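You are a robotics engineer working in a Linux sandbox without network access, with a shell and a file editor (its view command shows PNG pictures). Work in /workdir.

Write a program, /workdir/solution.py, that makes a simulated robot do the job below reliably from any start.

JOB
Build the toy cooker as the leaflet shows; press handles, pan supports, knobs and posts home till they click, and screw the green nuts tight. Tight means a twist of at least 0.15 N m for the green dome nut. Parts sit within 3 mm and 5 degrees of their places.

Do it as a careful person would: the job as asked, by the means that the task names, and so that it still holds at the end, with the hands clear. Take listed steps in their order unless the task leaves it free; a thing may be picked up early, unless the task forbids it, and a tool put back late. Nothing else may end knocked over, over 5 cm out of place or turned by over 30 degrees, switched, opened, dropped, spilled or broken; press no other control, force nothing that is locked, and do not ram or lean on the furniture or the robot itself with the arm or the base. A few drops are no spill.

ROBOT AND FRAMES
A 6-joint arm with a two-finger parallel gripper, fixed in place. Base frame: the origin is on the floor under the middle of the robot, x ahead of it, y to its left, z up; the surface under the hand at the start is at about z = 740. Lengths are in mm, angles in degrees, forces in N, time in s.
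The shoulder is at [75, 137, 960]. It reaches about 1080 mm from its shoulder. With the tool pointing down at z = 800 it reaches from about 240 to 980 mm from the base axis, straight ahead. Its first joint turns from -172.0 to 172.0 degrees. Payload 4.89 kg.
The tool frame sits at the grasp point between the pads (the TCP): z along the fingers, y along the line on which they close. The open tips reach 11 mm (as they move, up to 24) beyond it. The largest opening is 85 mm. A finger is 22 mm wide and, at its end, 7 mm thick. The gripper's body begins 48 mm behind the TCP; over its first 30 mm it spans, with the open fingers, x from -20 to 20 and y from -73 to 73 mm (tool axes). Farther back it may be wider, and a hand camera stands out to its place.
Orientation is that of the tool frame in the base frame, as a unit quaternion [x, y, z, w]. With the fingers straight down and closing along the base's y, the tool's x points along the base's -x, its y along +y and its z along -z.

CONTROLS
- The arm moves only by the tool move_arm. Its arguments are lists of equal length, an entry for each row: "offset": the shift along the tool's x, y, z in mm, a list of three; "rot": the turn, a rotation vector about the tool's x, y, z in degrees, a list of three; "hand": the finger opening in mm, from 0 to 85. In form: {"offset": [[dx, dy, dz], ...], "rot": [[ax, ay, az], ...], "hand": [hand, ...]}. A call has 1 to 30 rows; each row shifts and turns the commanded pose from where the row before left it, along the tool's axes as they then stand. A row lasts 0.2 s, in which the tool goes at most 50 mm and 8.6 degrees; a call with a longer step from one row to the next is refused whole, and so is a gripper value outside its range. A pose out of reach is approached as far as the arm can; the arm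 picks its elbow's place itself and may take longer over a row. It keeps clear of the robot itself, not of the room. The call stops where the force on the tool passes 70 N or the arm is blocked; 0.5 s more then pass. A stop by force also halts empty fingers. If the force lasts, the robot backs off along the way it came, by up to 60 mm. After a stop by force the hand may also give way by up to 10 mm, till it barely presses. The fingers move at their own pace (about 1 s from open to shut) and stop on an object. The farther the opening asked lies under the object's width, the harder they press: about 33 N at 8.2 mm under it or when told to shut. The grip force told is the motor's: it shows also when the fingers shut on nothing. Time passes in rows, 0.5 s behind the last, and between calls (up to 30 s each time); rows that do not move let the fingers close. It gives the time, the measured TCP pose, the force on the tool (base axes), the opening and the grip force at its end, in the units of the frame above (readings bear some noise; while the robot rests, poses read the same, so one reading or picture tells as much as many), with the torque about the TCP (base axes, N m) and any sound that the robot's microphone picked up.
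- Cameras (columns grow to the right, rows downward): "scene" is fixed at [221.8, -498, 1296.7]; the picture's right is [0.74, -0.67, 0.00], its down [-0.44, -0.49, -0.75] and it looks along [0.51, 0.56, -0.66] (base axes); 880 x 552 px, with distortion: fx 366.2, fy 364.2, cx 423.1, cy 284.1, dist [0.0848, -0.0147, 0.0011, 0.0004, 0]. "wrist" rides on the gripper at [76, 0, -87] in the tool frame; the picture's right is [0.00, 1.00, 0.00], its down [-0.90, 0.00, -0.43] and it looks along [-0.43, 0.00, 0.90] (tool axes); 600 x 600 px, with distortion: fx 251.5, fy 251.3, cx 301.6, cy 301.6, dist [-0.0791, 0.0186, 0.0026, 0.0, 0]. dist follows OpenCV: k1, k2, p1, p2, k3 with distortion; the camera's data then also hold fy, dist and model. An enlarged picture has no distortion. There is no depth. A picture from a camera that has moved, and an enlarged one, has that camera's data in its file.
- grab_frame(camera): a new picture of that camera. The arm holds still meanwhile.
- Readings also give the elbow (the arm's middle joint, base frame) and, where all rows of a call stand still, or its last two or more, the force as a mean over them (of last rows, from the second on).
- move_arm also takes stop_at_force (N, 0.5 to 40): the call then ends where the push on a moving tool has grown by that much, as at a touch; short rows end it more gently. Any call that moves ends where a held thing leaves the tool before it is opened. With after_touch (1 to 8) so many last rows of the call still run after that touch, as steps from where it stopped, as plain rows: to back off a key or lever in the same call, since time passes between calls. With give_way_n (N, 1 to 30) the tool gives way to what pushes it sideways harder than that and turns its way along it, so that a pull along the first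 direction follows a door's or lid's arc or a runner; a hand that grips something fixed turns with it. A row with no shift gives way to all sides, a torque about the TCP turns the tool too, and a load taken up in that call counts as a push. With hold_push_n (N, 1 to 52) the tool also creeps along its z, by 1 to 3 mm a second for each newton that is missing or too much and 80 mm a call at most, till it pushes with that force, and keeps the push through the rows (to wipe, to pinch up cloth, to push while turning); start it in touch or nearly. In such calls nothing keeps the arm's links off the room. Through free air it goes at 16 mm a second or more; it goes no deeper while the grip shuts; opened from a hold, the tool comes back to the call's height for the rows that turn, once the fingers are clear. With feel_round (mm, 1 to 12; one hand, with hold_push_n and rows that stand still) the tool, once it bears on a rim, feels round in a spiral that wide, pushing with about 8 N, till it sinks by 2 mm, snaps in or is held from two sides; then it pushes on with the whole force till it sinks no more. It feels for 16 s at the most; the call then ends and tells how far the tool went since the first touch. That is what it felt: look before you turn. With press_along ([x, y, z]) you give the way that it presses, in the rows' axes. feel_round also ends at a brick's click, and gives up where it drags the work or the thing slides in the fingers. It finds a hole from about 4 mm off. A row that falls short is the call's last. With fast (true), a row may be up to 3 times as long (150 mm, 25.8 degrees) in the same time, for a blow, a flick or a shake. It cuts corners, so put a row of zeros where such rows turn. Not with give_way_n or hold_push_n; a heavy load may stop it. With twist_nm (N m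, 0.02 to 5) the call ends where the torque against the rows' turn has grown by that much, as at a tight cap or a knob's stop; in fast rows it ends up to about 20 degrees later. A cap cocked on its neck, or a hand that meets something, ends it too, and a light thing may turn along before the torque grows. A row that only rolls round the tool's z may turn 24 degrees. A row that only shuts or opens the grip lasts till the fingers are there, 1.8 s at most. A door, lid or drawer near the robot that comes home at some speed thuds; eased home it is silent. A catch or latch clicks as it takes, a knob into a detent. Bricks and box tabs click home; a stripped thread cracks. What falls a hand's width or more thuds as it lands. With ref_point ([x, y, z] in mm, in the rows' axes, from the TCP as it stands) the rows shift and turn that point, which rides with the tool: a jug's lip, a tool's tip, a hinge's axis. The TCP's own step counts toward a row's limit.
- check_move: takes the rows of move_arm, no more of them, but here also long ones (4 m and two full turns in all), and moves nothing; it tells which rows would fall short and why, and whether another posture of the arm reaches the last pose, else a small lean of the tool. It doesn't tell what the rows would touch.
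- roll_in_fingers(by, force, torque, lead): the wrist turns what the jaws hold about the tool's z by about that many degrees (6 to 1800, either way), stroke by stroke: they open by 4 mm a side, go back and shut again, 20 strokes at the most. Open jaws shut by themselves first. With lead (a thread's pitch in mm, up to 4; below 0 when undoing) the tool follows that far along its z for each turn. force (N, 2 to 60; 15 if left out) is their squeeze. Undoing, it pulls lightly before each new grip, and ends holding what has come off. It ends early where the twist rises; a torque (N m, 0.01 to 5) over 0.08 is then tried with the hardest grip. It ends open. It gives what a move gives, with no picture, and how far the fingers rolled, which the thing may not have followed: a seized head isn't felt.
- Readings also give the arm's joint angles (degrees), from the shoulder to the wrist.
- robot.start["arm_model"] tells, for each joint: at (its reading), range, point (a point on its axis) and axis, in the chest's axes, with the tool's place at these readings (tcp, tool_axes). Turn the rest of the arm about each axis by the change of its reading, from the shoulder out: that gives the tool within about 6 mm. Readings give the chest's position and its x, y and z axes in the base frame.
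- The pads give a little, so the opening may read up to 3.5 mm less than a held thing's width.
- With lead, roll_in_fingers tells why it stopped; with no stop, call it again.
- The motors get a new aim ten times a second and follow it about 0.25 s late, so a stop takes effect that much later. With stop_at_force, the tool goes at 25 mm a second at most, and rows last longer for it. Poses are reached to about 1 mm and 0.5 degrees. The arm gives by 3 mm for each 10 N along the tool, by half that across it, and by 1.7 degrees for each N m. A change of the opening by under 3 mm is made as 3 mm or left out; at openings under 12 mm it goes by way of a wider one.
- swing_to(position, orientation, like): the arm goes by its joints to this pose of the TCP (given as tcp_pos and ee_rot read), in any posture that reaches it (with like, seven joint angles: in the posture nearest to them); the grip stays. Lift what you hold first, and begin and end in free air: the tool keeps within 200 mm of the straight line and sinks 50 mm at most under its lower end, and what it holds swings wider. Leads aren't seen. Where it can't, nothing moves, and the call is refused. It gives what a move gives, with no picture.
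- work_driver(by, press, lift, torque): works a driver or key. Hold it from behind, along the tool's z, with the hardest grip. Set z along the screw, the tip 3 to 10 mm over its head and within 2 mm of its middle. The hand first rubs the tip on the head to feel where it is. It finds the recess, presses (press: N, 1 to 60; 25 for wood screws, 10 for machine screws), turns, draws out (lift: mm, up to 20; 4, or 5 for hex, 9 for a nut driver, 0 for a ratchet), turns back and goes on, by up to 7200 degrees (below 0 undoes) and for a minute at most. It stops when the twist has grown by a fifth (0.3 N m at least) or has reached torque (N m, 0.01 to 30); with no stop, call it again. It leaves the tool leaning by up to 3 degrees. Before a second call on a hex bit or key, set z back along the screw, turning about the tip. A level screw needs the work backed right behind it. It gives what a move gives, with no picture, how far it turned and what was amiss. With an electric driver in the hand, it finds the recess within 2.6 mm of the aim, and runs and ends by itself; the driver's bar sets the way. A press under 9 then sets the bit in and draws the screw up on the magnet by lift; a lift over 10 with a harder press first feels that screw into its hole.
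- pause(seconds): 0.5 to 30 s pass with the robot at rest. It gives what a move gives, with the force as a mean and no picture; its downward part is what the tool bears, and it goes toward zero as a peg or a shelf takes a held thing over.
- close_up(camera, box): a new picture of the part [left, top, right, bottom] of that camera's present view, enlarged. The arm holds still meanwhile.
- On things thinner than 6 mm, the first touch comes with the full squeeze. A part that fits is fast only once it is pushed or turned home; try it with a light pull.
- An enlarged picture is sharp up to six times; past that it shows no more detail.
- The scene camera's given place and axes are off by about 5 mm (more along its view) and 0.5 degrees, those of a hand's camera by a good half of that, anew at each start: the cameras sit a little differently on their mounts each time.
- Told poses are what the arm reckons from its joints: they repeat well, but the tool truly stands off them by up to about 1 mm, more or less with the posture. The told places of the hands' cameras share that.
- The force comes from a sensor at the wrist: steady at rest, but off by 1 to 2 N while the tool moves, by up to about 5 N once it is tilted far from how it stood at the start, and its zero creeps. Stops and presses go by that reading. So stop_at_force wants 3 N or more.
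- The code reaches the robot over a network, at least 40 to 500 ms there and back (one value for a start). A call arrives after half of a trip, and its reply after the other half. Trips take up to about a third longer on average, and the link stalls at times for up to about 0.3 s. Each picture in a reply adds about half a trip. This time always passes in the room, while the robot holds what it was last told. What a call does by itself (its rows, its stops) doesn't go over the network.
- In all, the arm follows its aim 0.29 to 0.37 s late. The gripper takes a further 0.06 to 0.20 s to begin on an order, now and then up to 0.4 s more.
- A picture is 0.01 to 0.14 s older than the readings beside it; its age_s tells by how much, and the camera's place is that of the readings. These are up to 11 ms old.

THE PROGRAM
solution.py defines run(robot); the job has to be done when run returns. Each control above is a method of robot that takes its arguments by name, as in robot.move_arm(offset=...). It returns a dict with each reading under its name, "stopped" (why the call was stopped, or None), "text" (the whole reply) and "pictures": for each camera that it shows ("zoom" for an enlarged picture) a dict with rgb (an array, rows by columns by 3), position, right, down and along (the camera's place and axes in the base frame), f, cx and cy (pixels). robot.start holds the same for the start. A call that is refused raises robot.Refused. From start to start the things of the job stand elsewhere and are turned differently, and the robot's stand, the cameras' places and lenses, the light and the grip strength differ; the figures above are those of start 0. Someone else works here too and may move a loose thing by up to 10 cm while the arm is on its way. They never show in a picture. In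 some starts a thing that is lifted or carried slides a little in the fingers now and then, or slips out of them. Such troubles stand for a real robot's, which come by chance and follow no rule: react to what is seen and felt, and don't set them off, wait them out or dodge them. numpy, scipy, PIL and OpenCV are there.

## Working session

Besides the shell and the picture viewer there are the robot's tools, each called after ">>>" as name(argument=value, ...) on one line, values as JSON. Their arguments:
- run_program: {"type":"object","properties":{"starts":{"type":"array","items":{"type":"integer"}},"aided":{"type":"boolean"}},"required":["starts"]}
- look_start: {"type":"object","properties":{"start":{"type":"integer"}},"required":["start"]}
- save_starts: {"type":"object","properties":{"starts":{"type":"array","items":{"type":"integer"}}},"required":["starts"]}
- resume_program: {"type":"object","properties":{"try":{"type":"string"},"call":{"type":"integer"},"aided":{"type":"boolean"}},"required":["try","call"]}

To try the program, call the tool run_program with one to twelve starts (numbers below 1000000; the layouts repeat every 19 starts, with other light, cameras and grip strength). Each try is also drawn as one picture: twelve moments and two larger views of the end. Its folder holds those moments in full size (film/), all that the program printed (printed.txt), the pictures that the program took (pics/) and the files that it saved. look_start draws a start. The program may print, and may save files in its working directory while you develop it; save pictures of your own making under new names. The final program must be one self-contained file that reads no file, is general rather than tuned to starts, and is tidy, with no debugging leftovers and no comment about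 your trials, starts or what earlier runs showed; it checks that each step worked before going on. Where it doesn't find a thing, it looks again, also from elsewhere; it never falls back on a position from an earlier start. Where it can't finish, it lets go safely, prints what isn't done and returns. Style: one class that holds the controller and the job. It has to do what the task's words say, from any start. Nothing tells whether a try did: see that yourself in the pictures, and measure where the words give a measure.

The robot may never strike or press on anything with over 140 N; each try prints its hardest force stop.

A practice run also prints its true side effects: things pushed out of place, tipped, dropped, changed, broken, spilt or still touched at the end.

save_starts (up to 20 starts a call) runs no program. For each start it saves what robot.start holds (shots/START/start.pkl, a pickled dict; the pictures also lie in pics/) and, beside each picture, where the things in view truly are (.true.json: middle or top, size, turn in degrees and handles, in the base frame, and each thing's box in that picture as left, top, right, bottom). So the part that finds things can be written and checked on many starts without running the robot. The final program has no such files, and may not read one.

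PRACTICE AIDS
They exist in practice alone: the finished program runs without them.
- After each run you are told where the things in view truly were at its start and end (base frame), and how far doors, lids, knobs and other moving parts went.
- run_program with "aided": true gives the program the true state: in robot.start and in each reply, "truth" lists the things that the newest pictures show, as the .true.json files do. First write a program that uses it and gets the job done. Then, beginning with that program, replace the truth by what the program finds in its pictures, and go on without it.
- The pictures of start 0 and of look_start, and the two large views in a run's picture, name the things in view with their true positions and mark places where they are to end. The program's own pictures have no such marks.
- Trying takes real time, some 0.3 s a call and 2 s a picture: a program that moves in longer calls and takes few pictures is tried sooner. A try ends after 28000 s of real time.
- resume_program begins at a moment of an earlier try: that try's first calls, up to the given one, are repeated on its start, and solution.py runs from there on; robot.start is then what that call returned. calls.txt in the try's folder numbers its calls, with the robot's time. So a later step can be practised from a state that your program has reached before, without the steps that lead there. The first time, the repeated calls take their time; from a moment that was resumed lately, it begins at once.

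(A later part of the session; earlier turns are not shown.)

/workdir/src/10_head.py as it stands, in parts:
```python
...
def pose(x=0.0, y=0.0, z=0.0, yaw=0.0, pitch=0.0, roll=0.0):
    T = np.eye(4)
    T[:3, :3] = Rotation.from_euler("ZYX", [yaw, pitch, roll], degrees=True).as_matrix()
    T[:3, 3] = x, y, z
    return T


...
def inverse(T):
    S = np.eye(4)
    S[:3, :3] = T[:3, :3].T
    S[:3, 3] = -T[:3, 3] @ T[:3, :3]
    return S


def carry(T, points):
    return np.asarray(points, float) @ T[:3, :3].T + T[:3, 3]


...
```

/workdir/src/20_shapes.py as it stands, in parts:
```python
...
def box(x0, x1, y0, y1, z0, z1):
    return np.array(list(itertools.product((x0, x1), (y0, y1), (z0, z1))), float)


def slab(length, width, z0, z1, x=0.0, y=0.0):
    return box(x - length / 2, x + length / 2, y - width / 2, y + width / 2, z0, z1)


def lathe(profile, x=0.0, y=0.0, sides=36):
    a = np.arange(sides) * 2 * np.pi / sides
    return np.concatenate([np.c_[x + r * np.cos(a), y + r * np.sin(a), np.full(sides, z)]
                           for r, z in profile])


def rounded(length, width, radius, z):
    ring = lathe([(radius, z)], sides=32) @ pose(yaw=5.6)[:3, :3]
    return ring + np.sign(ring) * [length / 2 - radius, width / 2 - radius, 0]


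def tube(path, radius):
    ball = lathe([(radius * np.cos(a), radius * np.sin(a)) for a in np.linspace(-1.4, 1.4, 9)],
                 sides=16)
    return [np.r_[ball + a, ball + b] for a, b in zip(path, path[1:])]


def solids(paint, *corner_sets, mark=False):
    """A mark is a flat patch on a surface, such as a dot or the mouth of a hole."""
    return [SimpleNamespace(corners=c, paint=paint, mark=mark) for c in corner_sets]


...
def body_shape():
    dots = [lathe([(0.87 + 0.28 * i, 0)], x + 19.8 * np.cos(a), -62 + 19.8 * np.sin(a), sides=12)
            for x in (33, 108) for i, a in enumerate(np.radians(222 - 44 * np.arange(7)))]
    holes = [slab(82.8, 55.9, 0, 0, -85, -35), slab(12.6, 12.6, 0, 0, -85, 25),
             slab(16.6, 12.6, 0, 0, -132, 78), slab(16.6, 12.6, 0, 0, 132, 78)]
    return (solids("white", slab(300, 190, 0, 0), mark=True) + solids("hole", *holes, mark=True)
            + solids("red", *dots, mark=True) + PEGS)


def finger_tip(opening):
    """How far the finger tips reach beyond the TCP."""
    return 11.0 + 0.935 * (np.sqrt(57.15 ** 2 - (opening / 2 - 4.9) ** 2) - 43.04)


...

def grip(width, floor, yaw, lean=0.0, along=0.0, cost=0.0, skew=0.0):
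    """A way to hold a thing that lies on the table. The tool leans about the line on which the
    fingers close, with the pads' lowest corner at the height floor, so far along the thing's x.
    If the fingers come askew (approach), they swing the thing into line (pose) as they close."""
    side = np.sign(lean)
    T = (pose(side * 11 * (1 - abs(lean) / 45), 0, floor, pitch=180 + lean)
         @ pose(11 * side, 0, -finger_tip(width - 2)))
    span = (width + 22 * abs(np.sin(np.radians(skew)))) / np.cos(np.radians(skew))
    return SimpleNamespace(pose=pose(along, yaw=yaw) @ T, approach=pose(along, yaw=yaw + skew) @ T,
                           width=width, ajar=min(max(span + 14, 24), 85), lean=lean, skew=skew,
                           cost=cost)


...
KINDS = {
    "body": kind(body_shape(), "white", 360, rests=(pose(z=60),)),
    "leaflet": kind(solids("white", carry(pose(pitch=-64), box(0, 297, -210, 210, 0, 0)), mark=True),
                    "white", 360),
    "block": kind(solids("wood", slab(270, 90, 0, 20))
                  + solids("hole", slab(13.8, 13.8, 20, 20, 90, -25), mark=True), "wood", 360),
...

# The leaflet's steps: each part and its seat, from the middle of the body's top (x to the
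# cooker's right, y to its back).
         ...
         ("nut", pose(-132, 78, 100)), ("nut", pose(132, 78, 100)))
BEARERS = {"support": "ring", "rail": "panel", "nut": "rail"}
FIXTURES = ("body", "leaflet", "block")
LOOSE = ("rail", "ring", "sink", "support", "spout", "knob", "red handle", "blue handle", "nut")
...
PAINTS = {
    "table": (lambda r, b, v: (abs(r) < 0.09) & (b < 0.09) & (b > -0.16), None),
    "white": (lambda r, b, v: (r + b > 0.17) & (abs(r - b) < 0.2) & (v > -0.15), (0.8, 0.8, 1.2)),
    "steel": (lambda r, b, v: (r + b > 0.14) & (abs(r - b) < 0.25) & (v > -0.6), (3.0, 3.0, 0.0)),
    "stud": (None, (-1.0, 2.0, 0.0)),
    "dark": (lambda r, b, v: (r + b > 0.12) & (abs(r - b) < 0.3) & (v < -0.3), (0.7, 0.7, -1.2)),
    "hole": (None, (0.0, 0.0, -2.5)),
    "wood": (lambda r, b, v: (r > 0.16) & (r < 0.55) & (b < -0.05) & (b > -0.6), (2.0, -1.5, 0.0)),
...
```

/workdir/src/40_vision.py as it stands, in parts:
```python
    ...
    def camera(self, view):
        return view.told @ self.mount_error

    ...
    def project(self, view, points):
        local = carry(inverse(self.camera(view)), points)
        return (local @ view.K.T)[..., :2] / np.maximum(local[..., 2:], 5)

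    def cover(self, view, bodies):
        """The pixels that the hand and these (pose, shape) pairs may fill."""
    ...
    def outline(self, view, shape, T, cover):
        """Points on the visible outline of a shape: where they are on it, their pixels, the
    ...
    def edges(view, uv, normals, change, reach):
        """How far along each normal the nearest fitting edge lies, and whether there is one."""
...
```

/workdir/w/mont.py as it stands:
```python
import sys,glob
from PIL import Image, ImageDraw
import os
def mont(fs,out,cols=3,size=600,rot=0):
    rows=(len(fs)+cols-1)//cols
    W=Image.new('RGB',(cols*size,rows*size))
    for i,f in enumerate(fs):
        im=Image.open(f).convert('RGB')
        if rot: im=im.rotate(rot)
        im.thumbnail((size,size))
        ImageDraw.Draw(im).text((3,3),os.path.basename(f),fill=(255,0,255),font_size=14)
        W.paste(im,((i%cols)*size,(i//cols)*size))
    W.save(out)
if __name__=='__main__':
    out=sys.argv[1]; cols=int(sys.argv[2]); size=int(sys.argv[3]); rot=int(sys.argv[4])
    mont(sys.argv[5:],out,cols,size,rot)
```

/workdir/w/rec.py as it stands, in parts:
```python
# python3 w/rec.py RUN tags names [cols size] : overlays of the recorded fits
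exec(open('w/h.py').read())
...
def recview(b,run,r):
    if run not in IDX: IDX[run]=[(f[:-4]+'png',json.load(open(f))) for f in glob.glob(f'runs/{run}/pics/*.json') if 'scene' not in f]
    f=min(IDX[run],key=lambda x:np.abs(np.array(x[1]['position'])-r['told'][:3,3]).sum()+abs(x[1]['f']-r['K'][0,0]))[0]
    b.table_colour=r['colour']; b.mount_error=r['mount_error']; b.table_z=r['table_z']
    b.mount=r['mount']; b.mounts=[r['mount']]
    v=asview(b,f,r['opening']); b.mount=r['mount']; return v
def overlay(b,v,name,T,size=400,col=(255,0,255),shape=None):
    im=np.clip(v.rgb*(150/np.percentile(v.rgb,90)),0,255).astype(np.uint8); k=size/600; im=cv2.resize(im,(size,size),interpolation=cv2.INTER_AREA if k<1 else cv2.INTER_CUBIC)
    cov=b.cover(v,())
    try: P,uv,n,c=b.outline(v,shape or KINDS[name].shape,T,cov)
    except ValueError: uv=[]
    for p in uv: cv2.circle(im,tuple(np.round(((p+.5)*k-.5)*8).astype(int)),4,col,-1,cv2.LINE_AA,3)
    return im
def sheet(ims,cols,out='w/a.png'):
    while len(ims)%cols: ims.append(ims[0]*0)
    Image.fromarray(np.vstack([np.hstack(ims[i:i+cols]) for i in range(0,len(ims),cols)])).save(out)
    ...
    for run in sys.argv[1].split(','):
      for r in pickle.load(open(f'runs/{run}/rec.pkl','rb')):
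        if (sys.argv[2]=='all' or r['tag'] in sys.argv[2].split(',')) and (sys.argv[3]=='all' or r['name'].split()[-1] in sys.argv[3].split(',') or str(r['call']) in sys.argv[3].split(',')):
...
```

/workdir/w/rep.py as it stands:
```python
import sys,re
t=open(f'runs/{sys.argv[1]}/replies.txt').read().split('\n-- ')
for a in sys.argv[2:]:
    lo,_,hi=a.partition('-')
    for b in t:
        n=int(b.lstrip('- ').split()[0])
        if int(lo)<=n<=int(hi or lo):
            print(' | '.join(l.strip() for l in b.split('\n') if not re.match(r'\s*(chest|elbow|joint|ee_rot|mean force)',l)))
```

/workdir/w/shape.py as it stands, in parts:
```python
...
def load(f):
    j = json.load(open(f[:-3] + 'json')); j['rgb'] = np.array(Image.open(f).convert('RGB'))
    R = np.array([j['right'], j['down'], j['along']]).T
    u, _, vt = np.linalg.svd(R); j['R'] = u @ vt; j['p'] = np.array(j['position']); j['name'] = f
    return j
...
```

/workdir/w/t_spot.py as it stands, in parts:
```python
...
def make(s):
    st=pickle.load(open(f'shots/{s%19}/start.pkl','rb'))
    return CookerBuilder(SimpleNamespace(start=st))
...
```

View /workdir/w/a.png

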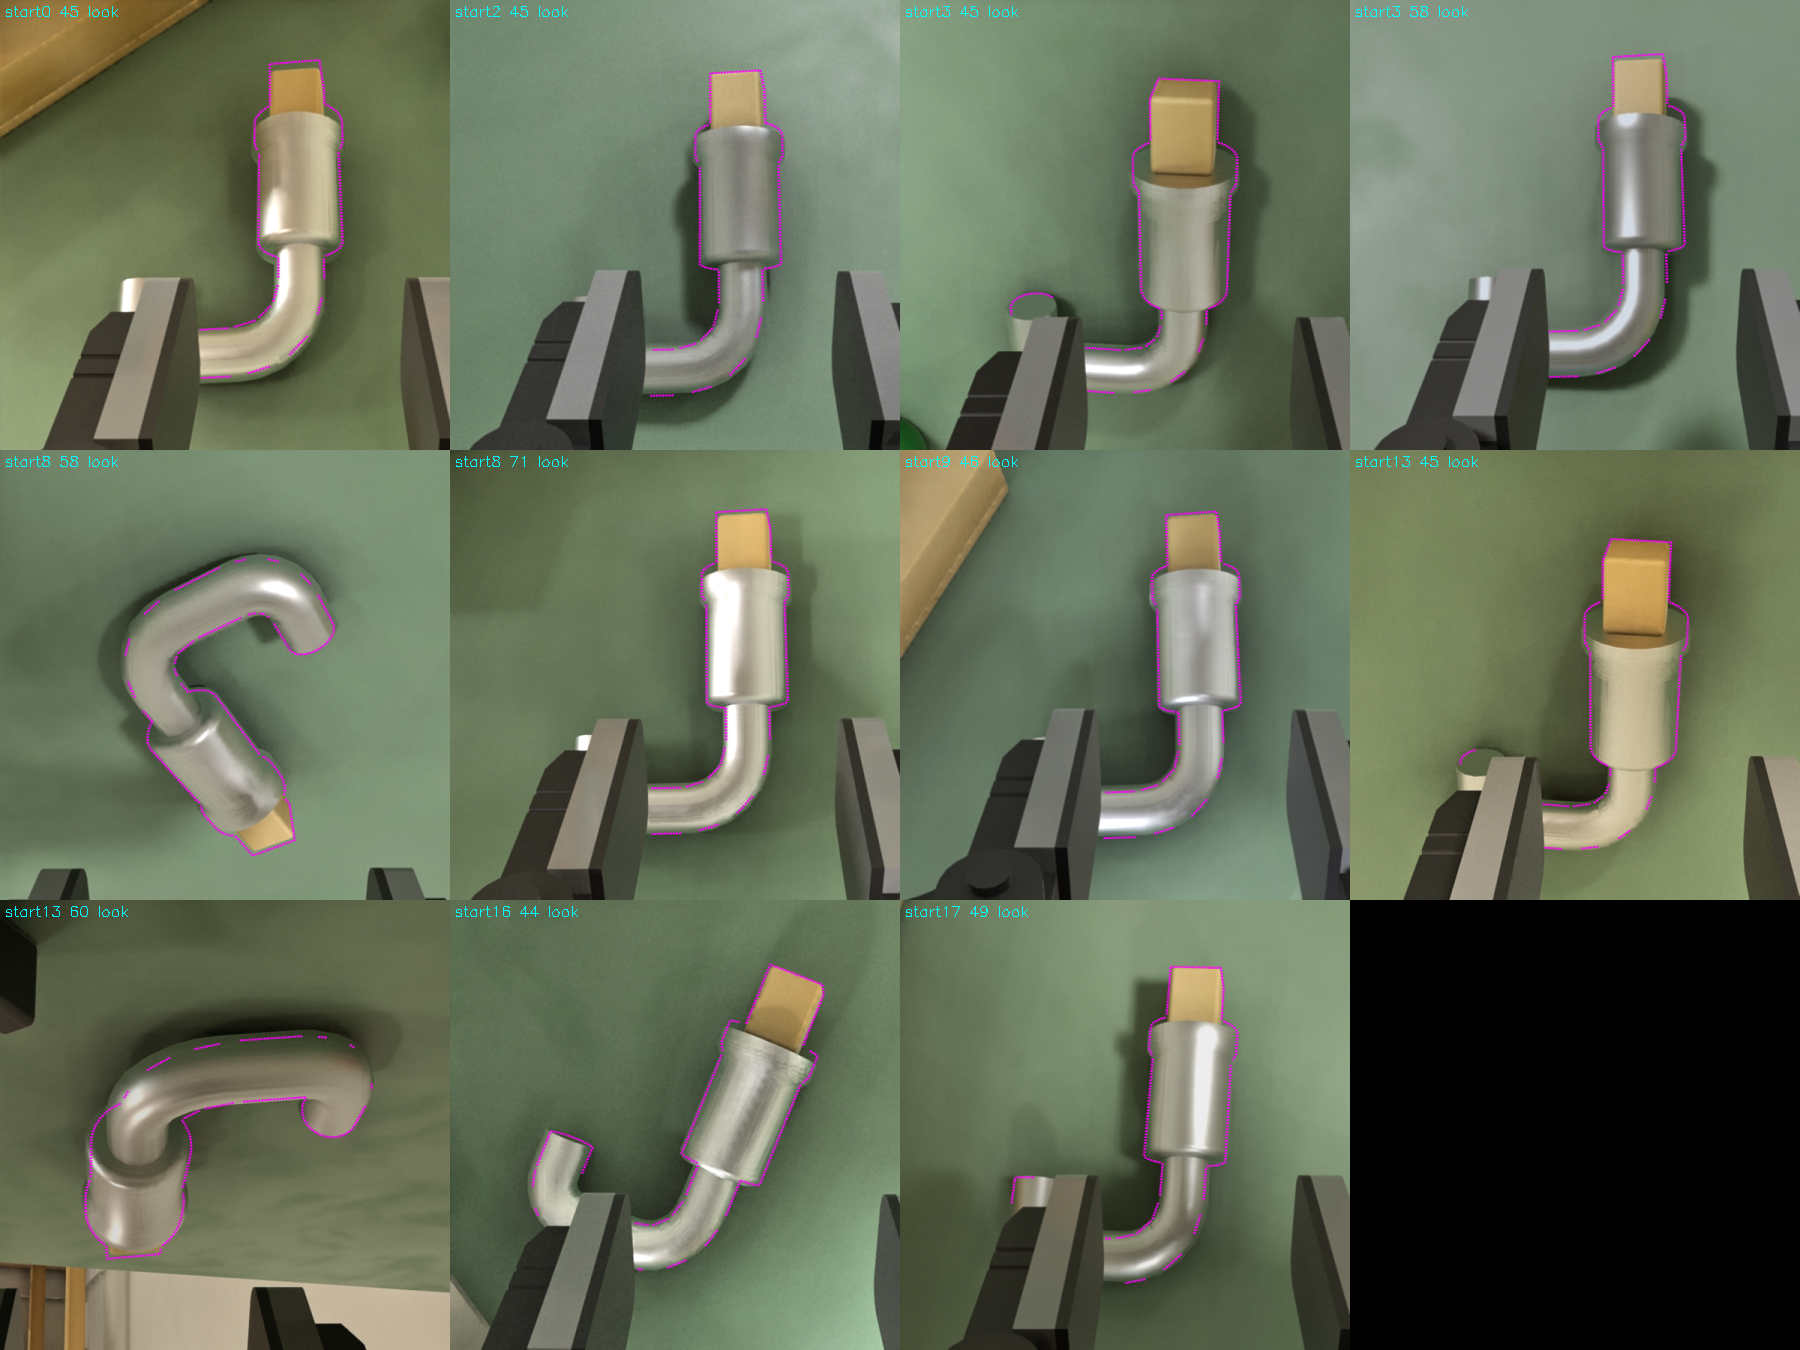

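```bash
cd /workdir && cat > w/t_sp2.py <<'E'
__name__='x'; exec(open('w/rec.py').read())
b=make(0)
def shape(p):
    ten,tw,rc,hc,rb,hb,rt,top,R1,R2,out,end=p
    q=np.linspace(0,np.pi/2,5)
    path=np.array([(0,0,hb)]+[(0,-R1*(1-np.cos(a)),top-R1+R1*np.sin(a)) for a in q]+[(0,-(out-R2)-R2*np.sin(a),top-R2+R2*np.cos(a)) for a in q])
    return (solids("wood", slab(tw,tw,-ten,0))+solids("steel",lathe([(rc,0),(rc,hc),(rb,hc+2)]),lathe([(rb,0),(rb,hb-1),(rb-1,hb)]),lathe([(rt,end),(rt,top-R2)],y=-out),*tube(path,rt)))
p=np.array([15,12,10.4,4,9.3,30,5,54,14,8,34,37.]); rest=np.array([10.6,-3.3,6.])
items=[]
for run in '013_start0,013_start2,013_start3,013_start8,013_start9,013_start13,013_start16,012_start17'.split(','):
    for r in pickle.load(open(f'runs/{run}/rec.pkl','rb')):
        if r['name']=='spout' and r['tag']=='look':
            v=recview(b,run,r); F=r['after']@inverse(KINDS['spout'].rests[0])
            items.append(dict(v=v,cov=b.cover(v,()),cam=b.camera(v),F=F@pose(-1),run=run))
def R(rest): return pose(z=rest[0],pitch=rest[1],roll=rest[2])@pose(pitch=-90)
x=np.r_[p,rest,np.zeros(4*len(items))]
b.mount_error=np.eye(4)
for it in items: it['v'].told=it['cam']
def Tof(x,i): d=x[15+4*i:19+4*i]; return items[i]['F']@pose(*d)@R(x[12:15])
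def sd(v,sh,T,pts):
    best=np.full(len(pts),1e9)
    for s in sh:
        P=b.project(v,carry(T,s.corners)); h=cv2.convexHull(P.astype(np.float32),returnPoints=False)[:,0]
        e=P[np.roll(h,-1)]-P[h]; n=e[:,::-1]*[1,-1]/(np.linalg.norm(e,axis=1)[:,None]+1e-9)
        best=np.minimum(best,(pts@n.T-(P[h]*n).sum(1)).max(1))
    return best
from scipy.sparse import lil_matrix
for reach in (2.5,1.5,1.0):
    sh=shape(x[:12])
    for i,it in enumerate(items):
        v=it['v']; T=Tof(x,i); P,uv,n,c=b.outline(v,sh,T,it['cov']); it['sc']=v.K[0,0]/np.linalg.norm(T[:3,3]-it['cam'][:3,3])
        off,good=b.edges(v,uv,n,c,reach*it['sc']); it['pts']=(uv+n*off[:,None])[good]
    def f(y):
        sh=shape(y[:12]); return np.concatenate([sd(it['v'],sh,Tof(y,i),it['pts'])/it['sc']/0.25 for i,it in enumerate(items)]+[y[17::4]/0.2,(y[:12]-p)/2])
    n=sum(len(it['pts']) for it in items); S=lil_matrix((n+len(items)+12,len(x))); S[:,:15]=1; k=0
    for i,it in enumerate(items): S[k:k+len(it['pts']),15+4*i:19+4*i]=1; S[n+i,17+4*i]=1; k+=len(it['pts'])
    x=least_squares(f,x,loss='cauchy',jac_sparsity=S,diff_step=None,x_scale=1.0,max_nfev=15).x
    print(x[:15],n,np.median(abs(f(x)))*.25)
print(x[15:].reshape(-1,4))
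sheet([overlay(b,it['v'],'spout',Tof(x,i),400,shape=shape(x[:12])) for i,it in enumerate(items)],4)
E
time python3 w/t_sp2.py
```

```text
[14.82 11.75 10.14  3.98  8.71 29.55  4.84 53.84 13.66  8.01 34.14 37.21 10.73 -4.03  6.09] 2441 0.2220918061130663
[14.87 11.76 10.11  3.92  8.65 29.14  4.82 53.74 13.44  8.04 34.22 37.32 10.85 -4.18  6.07] 2432 0.18452283141340822
[14.92 11.77 10.13  3.85  8.65 28.96  4.82 53.72 13.35  8.06 34.28 37.3  10.92 -4.22  6.08] 2362 0.1547555232760313
[[-0.33 -0.27  0.15  0.09]
 [ 0.21 -0.26 -0.04 -0.39]
 [-0.02 -0.2  -0.19  0.04]
 [-0.66 -0.3   0.26  0.2 ]
 [ 0.    0.2  -0.15 -0.21]
 [-0.51 -0.04  0.23  0.23]
 [-0.09 -0.15  0.16  0.24]
 [ 0.02 -0.01 -0.14 -0.2 ]
 [-0.09  0.04  0.03 -0.19]
 [-0.07 -0.03 -0.05  0.  ]
 [ 0.33  0.05  0.07 -0.15]]
real	0m15.927s
user	0m15.785s
sys	0m0.156s
```

```bash
cd /workdir && python3 w/rep.py 013_start9 58-63 | cut -c1-520; python3 w/rep.py 013_start2 228-229 | cut -c1-620; grep -h "felt off" runs/013*/log.txt runs/012*/log.txt | wc -l;  for r in runs/013_start*; do awk '/=====/{n=$5" "$6} /felt off/{print n, $0}' $r/log.txt | cut -c1-150; done
```

```text
58 move_arm {'offset': [-0.2, -0.3, 0.4], 'rot': 3, 'hand': 8.600000000000001} | time: 121.8 | tcp_pos: [792.2, 154.5, 844.8] | wrist_force: [-0.1, -0.8, -0.8] | wrist_torque: [-0.01, 0.03, 0.08] | grip_width: 18.8 | gripper_force: 28.5
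59 move_arm {'offset': [15.1, -0.2, 13.9], 'rot': 8, 'hand': 8.600000000000001, 'stop_at_force': 6} | time: 123.2 | tcp_pos: [791.8, 154.3, 839.9] | wrist_force: [-0.3, -1.6, -0.1] | wrist_torque: [0.05, 0.0, 0.09] | grip_width: 18.8 | gripper_force: 29.0 | stopped in row 4: the force on the tool changed by as much as was asked; the commanded pose now lies on the row's line, as far along as the tool got
60 move_arm {'offset': [0.0, 0.0, 0.0], 'rot': 4, 'hand': 8.600000000000001, 'hold_push_n': 12, 'press_along': [0.7359, -0.0051, 0.677], 'feel_round': 3} | time: 141.5 | tcp_pos: [790.6, 154.7, 824.4] | wrist_force: [-5.4, 6.3, 4.3] | wrist_torque: [0.0, 0.16, -0.1] | grip_width: 18.8 | gripper_force: 28.9 | the tool went since the first touch: [-1.1, 0.1, -1.0]
61 move_arm {'offset': [0.0, 0.0, 0.0], 'rot': 6, 'hand': 8.600000000000001, 'hold_push_n': 8, 'press_along': [0.7407, 0.0012, 0.6719]} | time: 143.5 | tcp_pos: [791.0, 154.6, 824.3] | wrist_force: [-15.0, 17.8, 31.9] | wrist_torque: [-0.54, 0.06, 0.02] | grip_width: 18.8 | gripper_force: 29.5
62 move_arm {'offset': [0.0, 0.0, 0.0], 'rot': 5, 'hand': 8.600000000000001, 'hold_push_n': 2, 'press_along': [0.7432, -0.0004, 0.6691]} | time: 145.2 | tcp_pos: [791.0, 154.5, 824.3] | wrist_force: [-3.5, 4.3, 1.4] | wrist_torque: [-0.09, 0.12, -0.02] | grip_width: 18.8 | gripper_force: 28.7
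63 move_arm {'offset': [0.0, 0.0, 0.0], 'rot': 4, 'hand': 32.6} | time: 147.5 | tcp_pos: [791.0, 154.6, 824.4] | wrist_force: [0.4, -0.5, -0.6] | wrist_torque: [-0.03, 0.08, 0.01] | grip_width: 32.8 | gripper_force: 0.0
228 move_arm {'offset': [0.0, 0.0, 0.0], 'rot': 4, 'hand': 10.0, 'hold_push_n': 12, 'press_along': [-0.0085, 0.0028, 1.0], 'feel_round': 3} | time: 445.1 | tcp_pos: [671.0, 153.7, 878.6] | wrist_force: [-5.4, 1.1, 9.0] | wrist_torque: [-0.13, 0.54, 0.07] | grip_width: 20.1 | gripper_force: 36.5 | the tool went since the first touch: [1.1, 1.3, -1.2]
229 move_arm {'offset': [0.0, 0.0, 0.0], 'rot': 6, 'hand': 10.0, 'hold_push_n': 14, 'press_along': [-0.0113, -0.0085, 0.9999]} | time: 447.1 | tcp_pos: [671.2, 153.4, 878.5] | wrist_force: [-5.9, 2.0, 13.7] | wrist_torque: [-0.03, 0.64, -0.05] | grip_width: 20.1 | gripper_force: 36.6
18
spout  [56 127] felt off [ 0.5   1.27 -0.1   0.33 -0.13  0.  ] F [-1.9, -0.2, 2.8] w 19.2 clicks 0 stopped in row 4: it sank and bears again, or is h
support  [176 341] felt off [-0.59 -0.23 -0.69  0.23 -0.07 -0.  ] F [-0.8, 0.4, -0.4] w 29.5 clicks 3 stopped in row 4: it sank and bears again, or is
knob  [233 440] felt off [-1.21  0.28  2.05 -0.06 -0.11 -0.01] F [-1.1, -0.2, -1.9] w 28.8 clicks 5 stopped in row 4: it sank and bears again, or is h
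knob  [191 358] felt off [-0.5  -0.33  0.76 -0.28  0.15  0.08] F [1.1, 0.5, 0.6] w 29.2 clicks 5 stopped in row 4: it sank and bears again, or is h
knob  [209 388] felt off [-0.82  0.36  1.67 -0.03 -0.04 -0.02] F [0.8, 0.1, 0.6] w 29.2 clicks 6 stopped in row 4: it sank and bears again, or is h
post  [228 445] felt off [-1.32  0.43 -2.18 -0.52 -0.18  0.21] F [-5.4, 1.1, 9.0] w 20.1 clicks 6 
spout  [70 150] felt off [ 0.55 -0.31 -2.18  0.55 -0.78 -0.17] F [1.1, -2.3, -1.2] w 18.7 clicks 0 stopped in row 4: it sank and bears again, or is h
knob  [208 411] felt off [-0.83  0.26  1.05  0.07  0.14 -0.05] F [-0.7, -0.3, 0.8] w 29.6 clicks 5 stopped in row 4: it sank and bears again, or is h
knob  [226 447] felt off [-1.15  0.49  1.52 -0.05 -0.03 -0.11] F [0.7, -0.5, 1.5] w 29.9 clicks 6 stopped in row 4: it sank and bears again, or is h
post  [246 489] felt off [-2.83 -0.68 -0.11  0.22  0.64 -0.17] F [-0.2, -0.3, 1.0] w 20.1 clicks 6 stopped in row 4: it sank and bears again, or is h
post  [273 554] felt off [ 0.72  0.66 -0.51 -1.64 -0.23 -1.58] F [1.2, 1.6, 4.7] w 20.1 clicks 7 
spout  [85 194] felt off [ 1.27  0.13 -2.2   0.37 -0.71  0.55] F [-1.5, 0.7, 0.1] w 18.6 clicks 0 stopped in row 4: it sank and bears again, or is h
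knob  [243 517] felt off [ 0.72  0.35  0.83 -0.18 -0.25  0.39] F [0.1, 0.0, 1.6] w 29.3 clicks 5 stopped in row 4: it sank and bears again, or is h
knob  [261 561] felt off [-0.57  0.39  0.97  1.08 -1.56 -0.66] F [0.8, 1.6, 1.3] w 29.3 clicks 6 stopped in row 4: it sank and bears again, or is h
spout  [60 142] felt off [ 0.   -3.06 -2.53 -0.3  -0.23 -4.11] F [-5.4, 6.3, 4.3] w 18.8 clicks 0 
post  [265 512] felt off [ 0.67 -1.71  0.86 -0.36  0.13  0.32] F [-1.4, -1.0, 1.3] w 20.0 clicks 7 stopped in row 4: it sank and bears again, or is h
rail  [328 645] felt off [-1.39  1.33 -0.2   0.09 -0.63  0.03] F [-2.0, 0.0, 0.1] w 34.0 clicks 8 stopped in row 4: it sank and bears again, or is h
```

```bash
cd /workdir && cp -r src w/src_v1 && python3 - <<'E'
import re
p='src/20_shapes.py'; s=open(p).read()
a=s.index('def solids('); b=s.index('PEGS =')
s=s[:a]+'''def solids(paint, *corner_sets, mark=0):
    """A mark is a flat patch, such as a dot or the mouth of a hole, that faces up (1) or down (-1)."""
    return [SimpleNamespace(corners=c, paint=paint, mark=mark) for c in corner_sets]


def bore(radius, z, mark, x=0.0):
    return solids("hole", lathe([(radius, z)], x), mark=mark)


def spout_shape():
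    quarter = np.linspace(0, np.pi / 2, 4)
    path = np.array([(0, 0, 29)]
                    + [(0, -13.3 * (1 - np.cos(a)), 40.5 + 13.3 * np.sin(a)) for a in quarter]
                    + [(0, -26.3 - 8 * np.sin(a), 45.8 + 8 * np.cos(a)) for a in quarter])
    return (solids("wood", slab(11.9, 11.9, -15, 0))
            + solids("steel", lathe([(10.2, 0), (10.2, 4), (8.8, 6)]),
                     lathe([(8.8, 0), (8.8, 28), (7.8, 29)]),
                     lathe([(4.9, 37.3), (4.9, 46)], y=-34.3), *tube(path, 5)))


'''+s[b:]
s=s.replace('mark=True','mark=1')
a=s.index('def grip(width'); b=s.index('# The leaflet\'s steps')
s=s[:a]+'''def grip(width, floor, yaw, lean=0.0, at=0.0, ahead=0.0, cost=0.0, skew=0.0):
    """A way to hold a thing that lies on a level face. The tool leans about the line on which the
    fingers close, with the pads' lowest corner at the height floor, at a place along the thing's
    x and so far ahead of it. If the fingers come askew (approach), they swing the thing into line
    (pose) as they close."""
    side = np.sign(lean)
    T = (pose(ahead + side * 11 * (1 - abs(lean) / 45), 0, floor, pitch=180 + lean)
         @ pose(11 * side, 0, -finger_tip(width - 2)))
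    span = (width + 22 * abs(np.sin(np.radians(skew)))) / np.cos(np.radians(skew))
    return SimpleNamespace(pose=pose(at, yaw=yaw) @ T, approach=pose(at, yaw=yaw + skew) @ T,
                           width=width, ajar=min(max(span + 14, 24), 85), lean=lean, skew=skew,
                           cost=cost)


LEANS = (0, -12, 12, -21, 21, -28, 28, -34, 34, -42, 42)
ANY_YAW = range(0, 360, 15)


def grips(width, floor, yaws=(0, 180), leans=LEANS, at=0.0, ahead=0.0, cost=0.0, skews=(0,)):
    return [grip(width, floor, yaw, lean, at, ahead, cost + abs(lean) / 2 + abs(skew) / 3, skew)
            for lean in leans for yaw in yaws for skew in skews]


def tipping(width, reach, yaws=(0,), floor=2.0):
    """Grips for turning a thing over by a right angle. The fingers point, up to reach, toward the
    side that is to go down, and lean the other way when it is down."""
    found = []
    for side, lean, cost in ((1, 45, 0), (1, 52, 1), (-1, 45, 1), (-1, 36, 2), (1, 58, 3)):
        ahead = 22 * np.cos(np.radians(lean)) - reach - 11 * (1 - lean / 45)
        found += [grip(width, floor, yaw + 90 * (side + 1), side * lean, 0, side * ahead, cost)
                  for yaw in yaws]
    return found


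def lying(T, holds=(), tips=()):
    """A way in which a thing rests, with the grips for it. If it has to be turned over before it
    can go to its seat, tips are the grips for that."""
    return SimpleNamespace(pose=T, holds=holds, tips=tips)


def round_rests(radius, height=None):
    """Upright, on its side and, if it has a flat top at that height, upside down."""
    width = 2 * radius
    rests = [lying(np.eye(4), grips(width, 3, ANY_YAW)),
             lying(pose(z=radius, pitch=-90), grips(width, radius - 8, at=-6, skews=(0, -15, 15)),
                   tipping(width, -2, floor=max(radius - 15, 2)))]
    if height:
        rests.append(lying(pose(z=height, roll=180), rests[0].holds,
                           tipping(width, radius - 2, ANY_YAW)))
    return rests


def kind(shape, paint, turn, rests=(lying(np.eye(4)),), entry=0.0, clicks=False, count=1, flip=0.0):
    """turn: the smallest turn that leaves it looking the same (0 if round); entry: how far over
    its seat it first meets it; flip: its height, if it is the same upside down."""
    corners = np.concatenate([s.corners for s in shape])
    twins = [pose(yaw=yaw) for yaw in range(0, 360, turn or 2)]
    twins += [T @ pose(z=flip, roll=180) for T in twins if flip]
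    return SimpleNamespace(shape=shape, paint=paint, turn=turn, rests=rests, entry=entry,
                           clicks=clicks, count=count, twins=np.array(twins), corners=corners,
                           span=np.ptp(corners, axis=0).max(),
                           radius=np.linalg.norm(corners, axis=1).max() + 10)


HANDLE = lathe([(11.9, 0), (11.9, 15), (11.1, 17.2), (9, 18)])
DOME = [(12.9, 0)] + [(12.9 * np.cos(a), 12 + 13.5 * np.sin(a)) for a in np.linspace(0, 1.5, 7)]
SPOUT_GRIPS = (tipping(18.6, -5) + grips(18.6, 2, at=-16, cost=8, skews=(0, -15, 15))
               + grips(20, 2, at=-6, cost=9, skews=(-28, 28, -42, 42)))
SUPPORT_GRIPS = (grips(30, 3, range(45, 360, 90), (0,)) + grips(57.6, 2.5, range(0, 360, 90), cost=6)
                 + grips(21.4, 7, range(45, 360, 90), (-34, 34, -40, 40), cost=12))
RAIL_GRIPS = (grips(34, 2, ahead=-20)
              + [g for x in (-115, -70, 70, 115) for g in grips(34, 2, at=x, cost=abs(x) / 10)])
KINDS = {
    "body": kind(body_shape(), "white", 360, [lying(pose(z=60))]),
    "leaflet": kind(solids("white", carry(pose(pitch=-64), box(0, 297, -210, 210, 0, 0)), mark=1),
                    "white", 360),
    "block": kind(solids("wood", slab(270, 90, 0, 20))
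                  + solids("hole", slab(13.8, 13.8, 20, 20, 90, -25), mark=1), "wood", 360),
    "rail": kind(solids("blue", slab(300, 34, 0, 10)) + bore(3.6, 10, 1, -132) + bore(3.6, 10, 1, 132)
                 + bore(3.6, 0, -1, -132) + bore(3.6, 0, -1, 132), "blue", 180,
                 [lying(np.eye(4), RAIL_GRIPS)], entry=19, flip=10),
    "ring": kind(solids("red", lathe([(28, 0), (28, 9.2), (27.2, 10)])) + bore(7.6, 10, 1)
                 + bore(7.6, 0, -1), "red", 0, round_rests(28), entry=18.5, count=2, flip=10),
    "sink": kind(solids("steel", np.r_[rounded(84, 57.8, 8, 32), rounded(84, 57.8, 8, 30),
                                       rounded(73, 52, 8, 0)]) + bore(7, 3, 1), "steel", 180,
                 [lying(np.eye(4), grips(57.8, 22, skews=(0, -15, 15)))], entry=18),
    "support": kind(solids("dark", lathe([(10.7, 0), (10.7, 11.5)]), slab(57.6, 5.6, 1, 12.8),
                           slab(5.6, 57.6, 1, 12.8)), "dark", 90, [lying(np.eye(4), SUPPORT_GRIPS)],
                    entry=8.5, clicks=True, count=2),
    "spout": kind(spout_shape(), "steel", 360,
                  [lying(pose(z=10.8, pitch=-4.2, roll=6 * side) @ pose(roll=90 * (side - 1))
                         @ pose(pitch=-90), SPOUT_GRIPS) for side in (1, -1)], entry=15),
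    "knob": kind(solids("yellow", lathe([(15, 0), (15, 15.5), (12.7, 18)])) + bore(4.3, 0, -1),
                 "yellow", 0, round_rests(14.8, 18), entry=10, clicks=True, count=2),
    "red handle": kind(solids("red", HANDLE) + bore(4.3, 0, -1), "red", 0, round_rests(12, 18),
                       entry=10, clicks=True),
    "blue handle": kind(solids("blue", HANDLE) + bore(4.3, 0, -1), "blue", 0, round_rests(12, 18),
                        entry=10, clicks=True),
    "nut": kind(solids("green", lathe(DOME)) + bore(3.3, 0, -1), "green", 0, round_rests(13),
                entry=9, count=2),
    "post": kind(solids("wood", slab(22, 6.6, 0, 90, y=-6.6), slab(22, 6.6, 0, 90, y=6.6),
                        slab(12, 8, 0, 90), slab(16, 12, -15, 0))
                 + solids("stud", lathe([(3, 90), (3, 108), (2, 109)])), "wood", 180,
                 [lying(np.eye(4), grips(20, 56))]
                 + [lying(pose(z=21 - width / 2, pitch=-90) @ pose(yaw=yaw),
                          tipping(width, -40) + grips(width, 3, at=-45, cost=8, skews=(0, -15, 15)))
                    for width, yaw in ((20, 0), (22, 90))], entry=15, clicks=True, count=2),
    "panel": kind(solids("wood", slab(250, 5, 0, 88)), "wood", 180,
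                  [lying(np.eye(4), grips(5, 60, ahead=-20)), lying(pose(0, 44, 2.5, roll=90))],
                  entry=90, flip=88),
}

'''+s[b:]
s=s.replace('''BEARERS = {"support": "ring", "rail": "panel", "nut": "rail"}\n''','')
s=s.replace('''"table": (lambda r, b, v: (abs(r) < 0.09) & (b < 0.09) & (b > -0.16), None),''','''"table": (lambda r, b, v: (abs(r) < 0.09) & (b < 0.09) & (b > -0.16), (0.0, 0.0, 0.0)),''')
s=s.replace('''"stud": (None, (-1.0, 2.0, 0.0)),''','''"stud": (lambda r, b, v: (r + b > 0.14) & (abs(r - b) < 0.25), (-1.0, 2.0, 0.0)),''')
s=s.replace('''"hole": (None, (0.0, 0.0, -2.5)),''','''"hole": (lambda r, b, v: v < -1.5, (0.0, 0.0, -2.5)),''')
open(p,'w').write(s)
E
python3 w/mont.py w/a.png 3 500 0 $(ls runs/012_start17/pics/*.png | tail -6); ls runs/012_start17/pics/*.png | tail -6
```

```text
runs/012_start17/pics/224_zoom.png
runs/012_start17/pics/226_zoom.png
runs/012_start17/pics/240_zoom.png
runs/012_start17/pics/241_wrist.png
runs/012_start17/pics/259_zoom.png
runs/012_start17/pics/261_zoom.png
```

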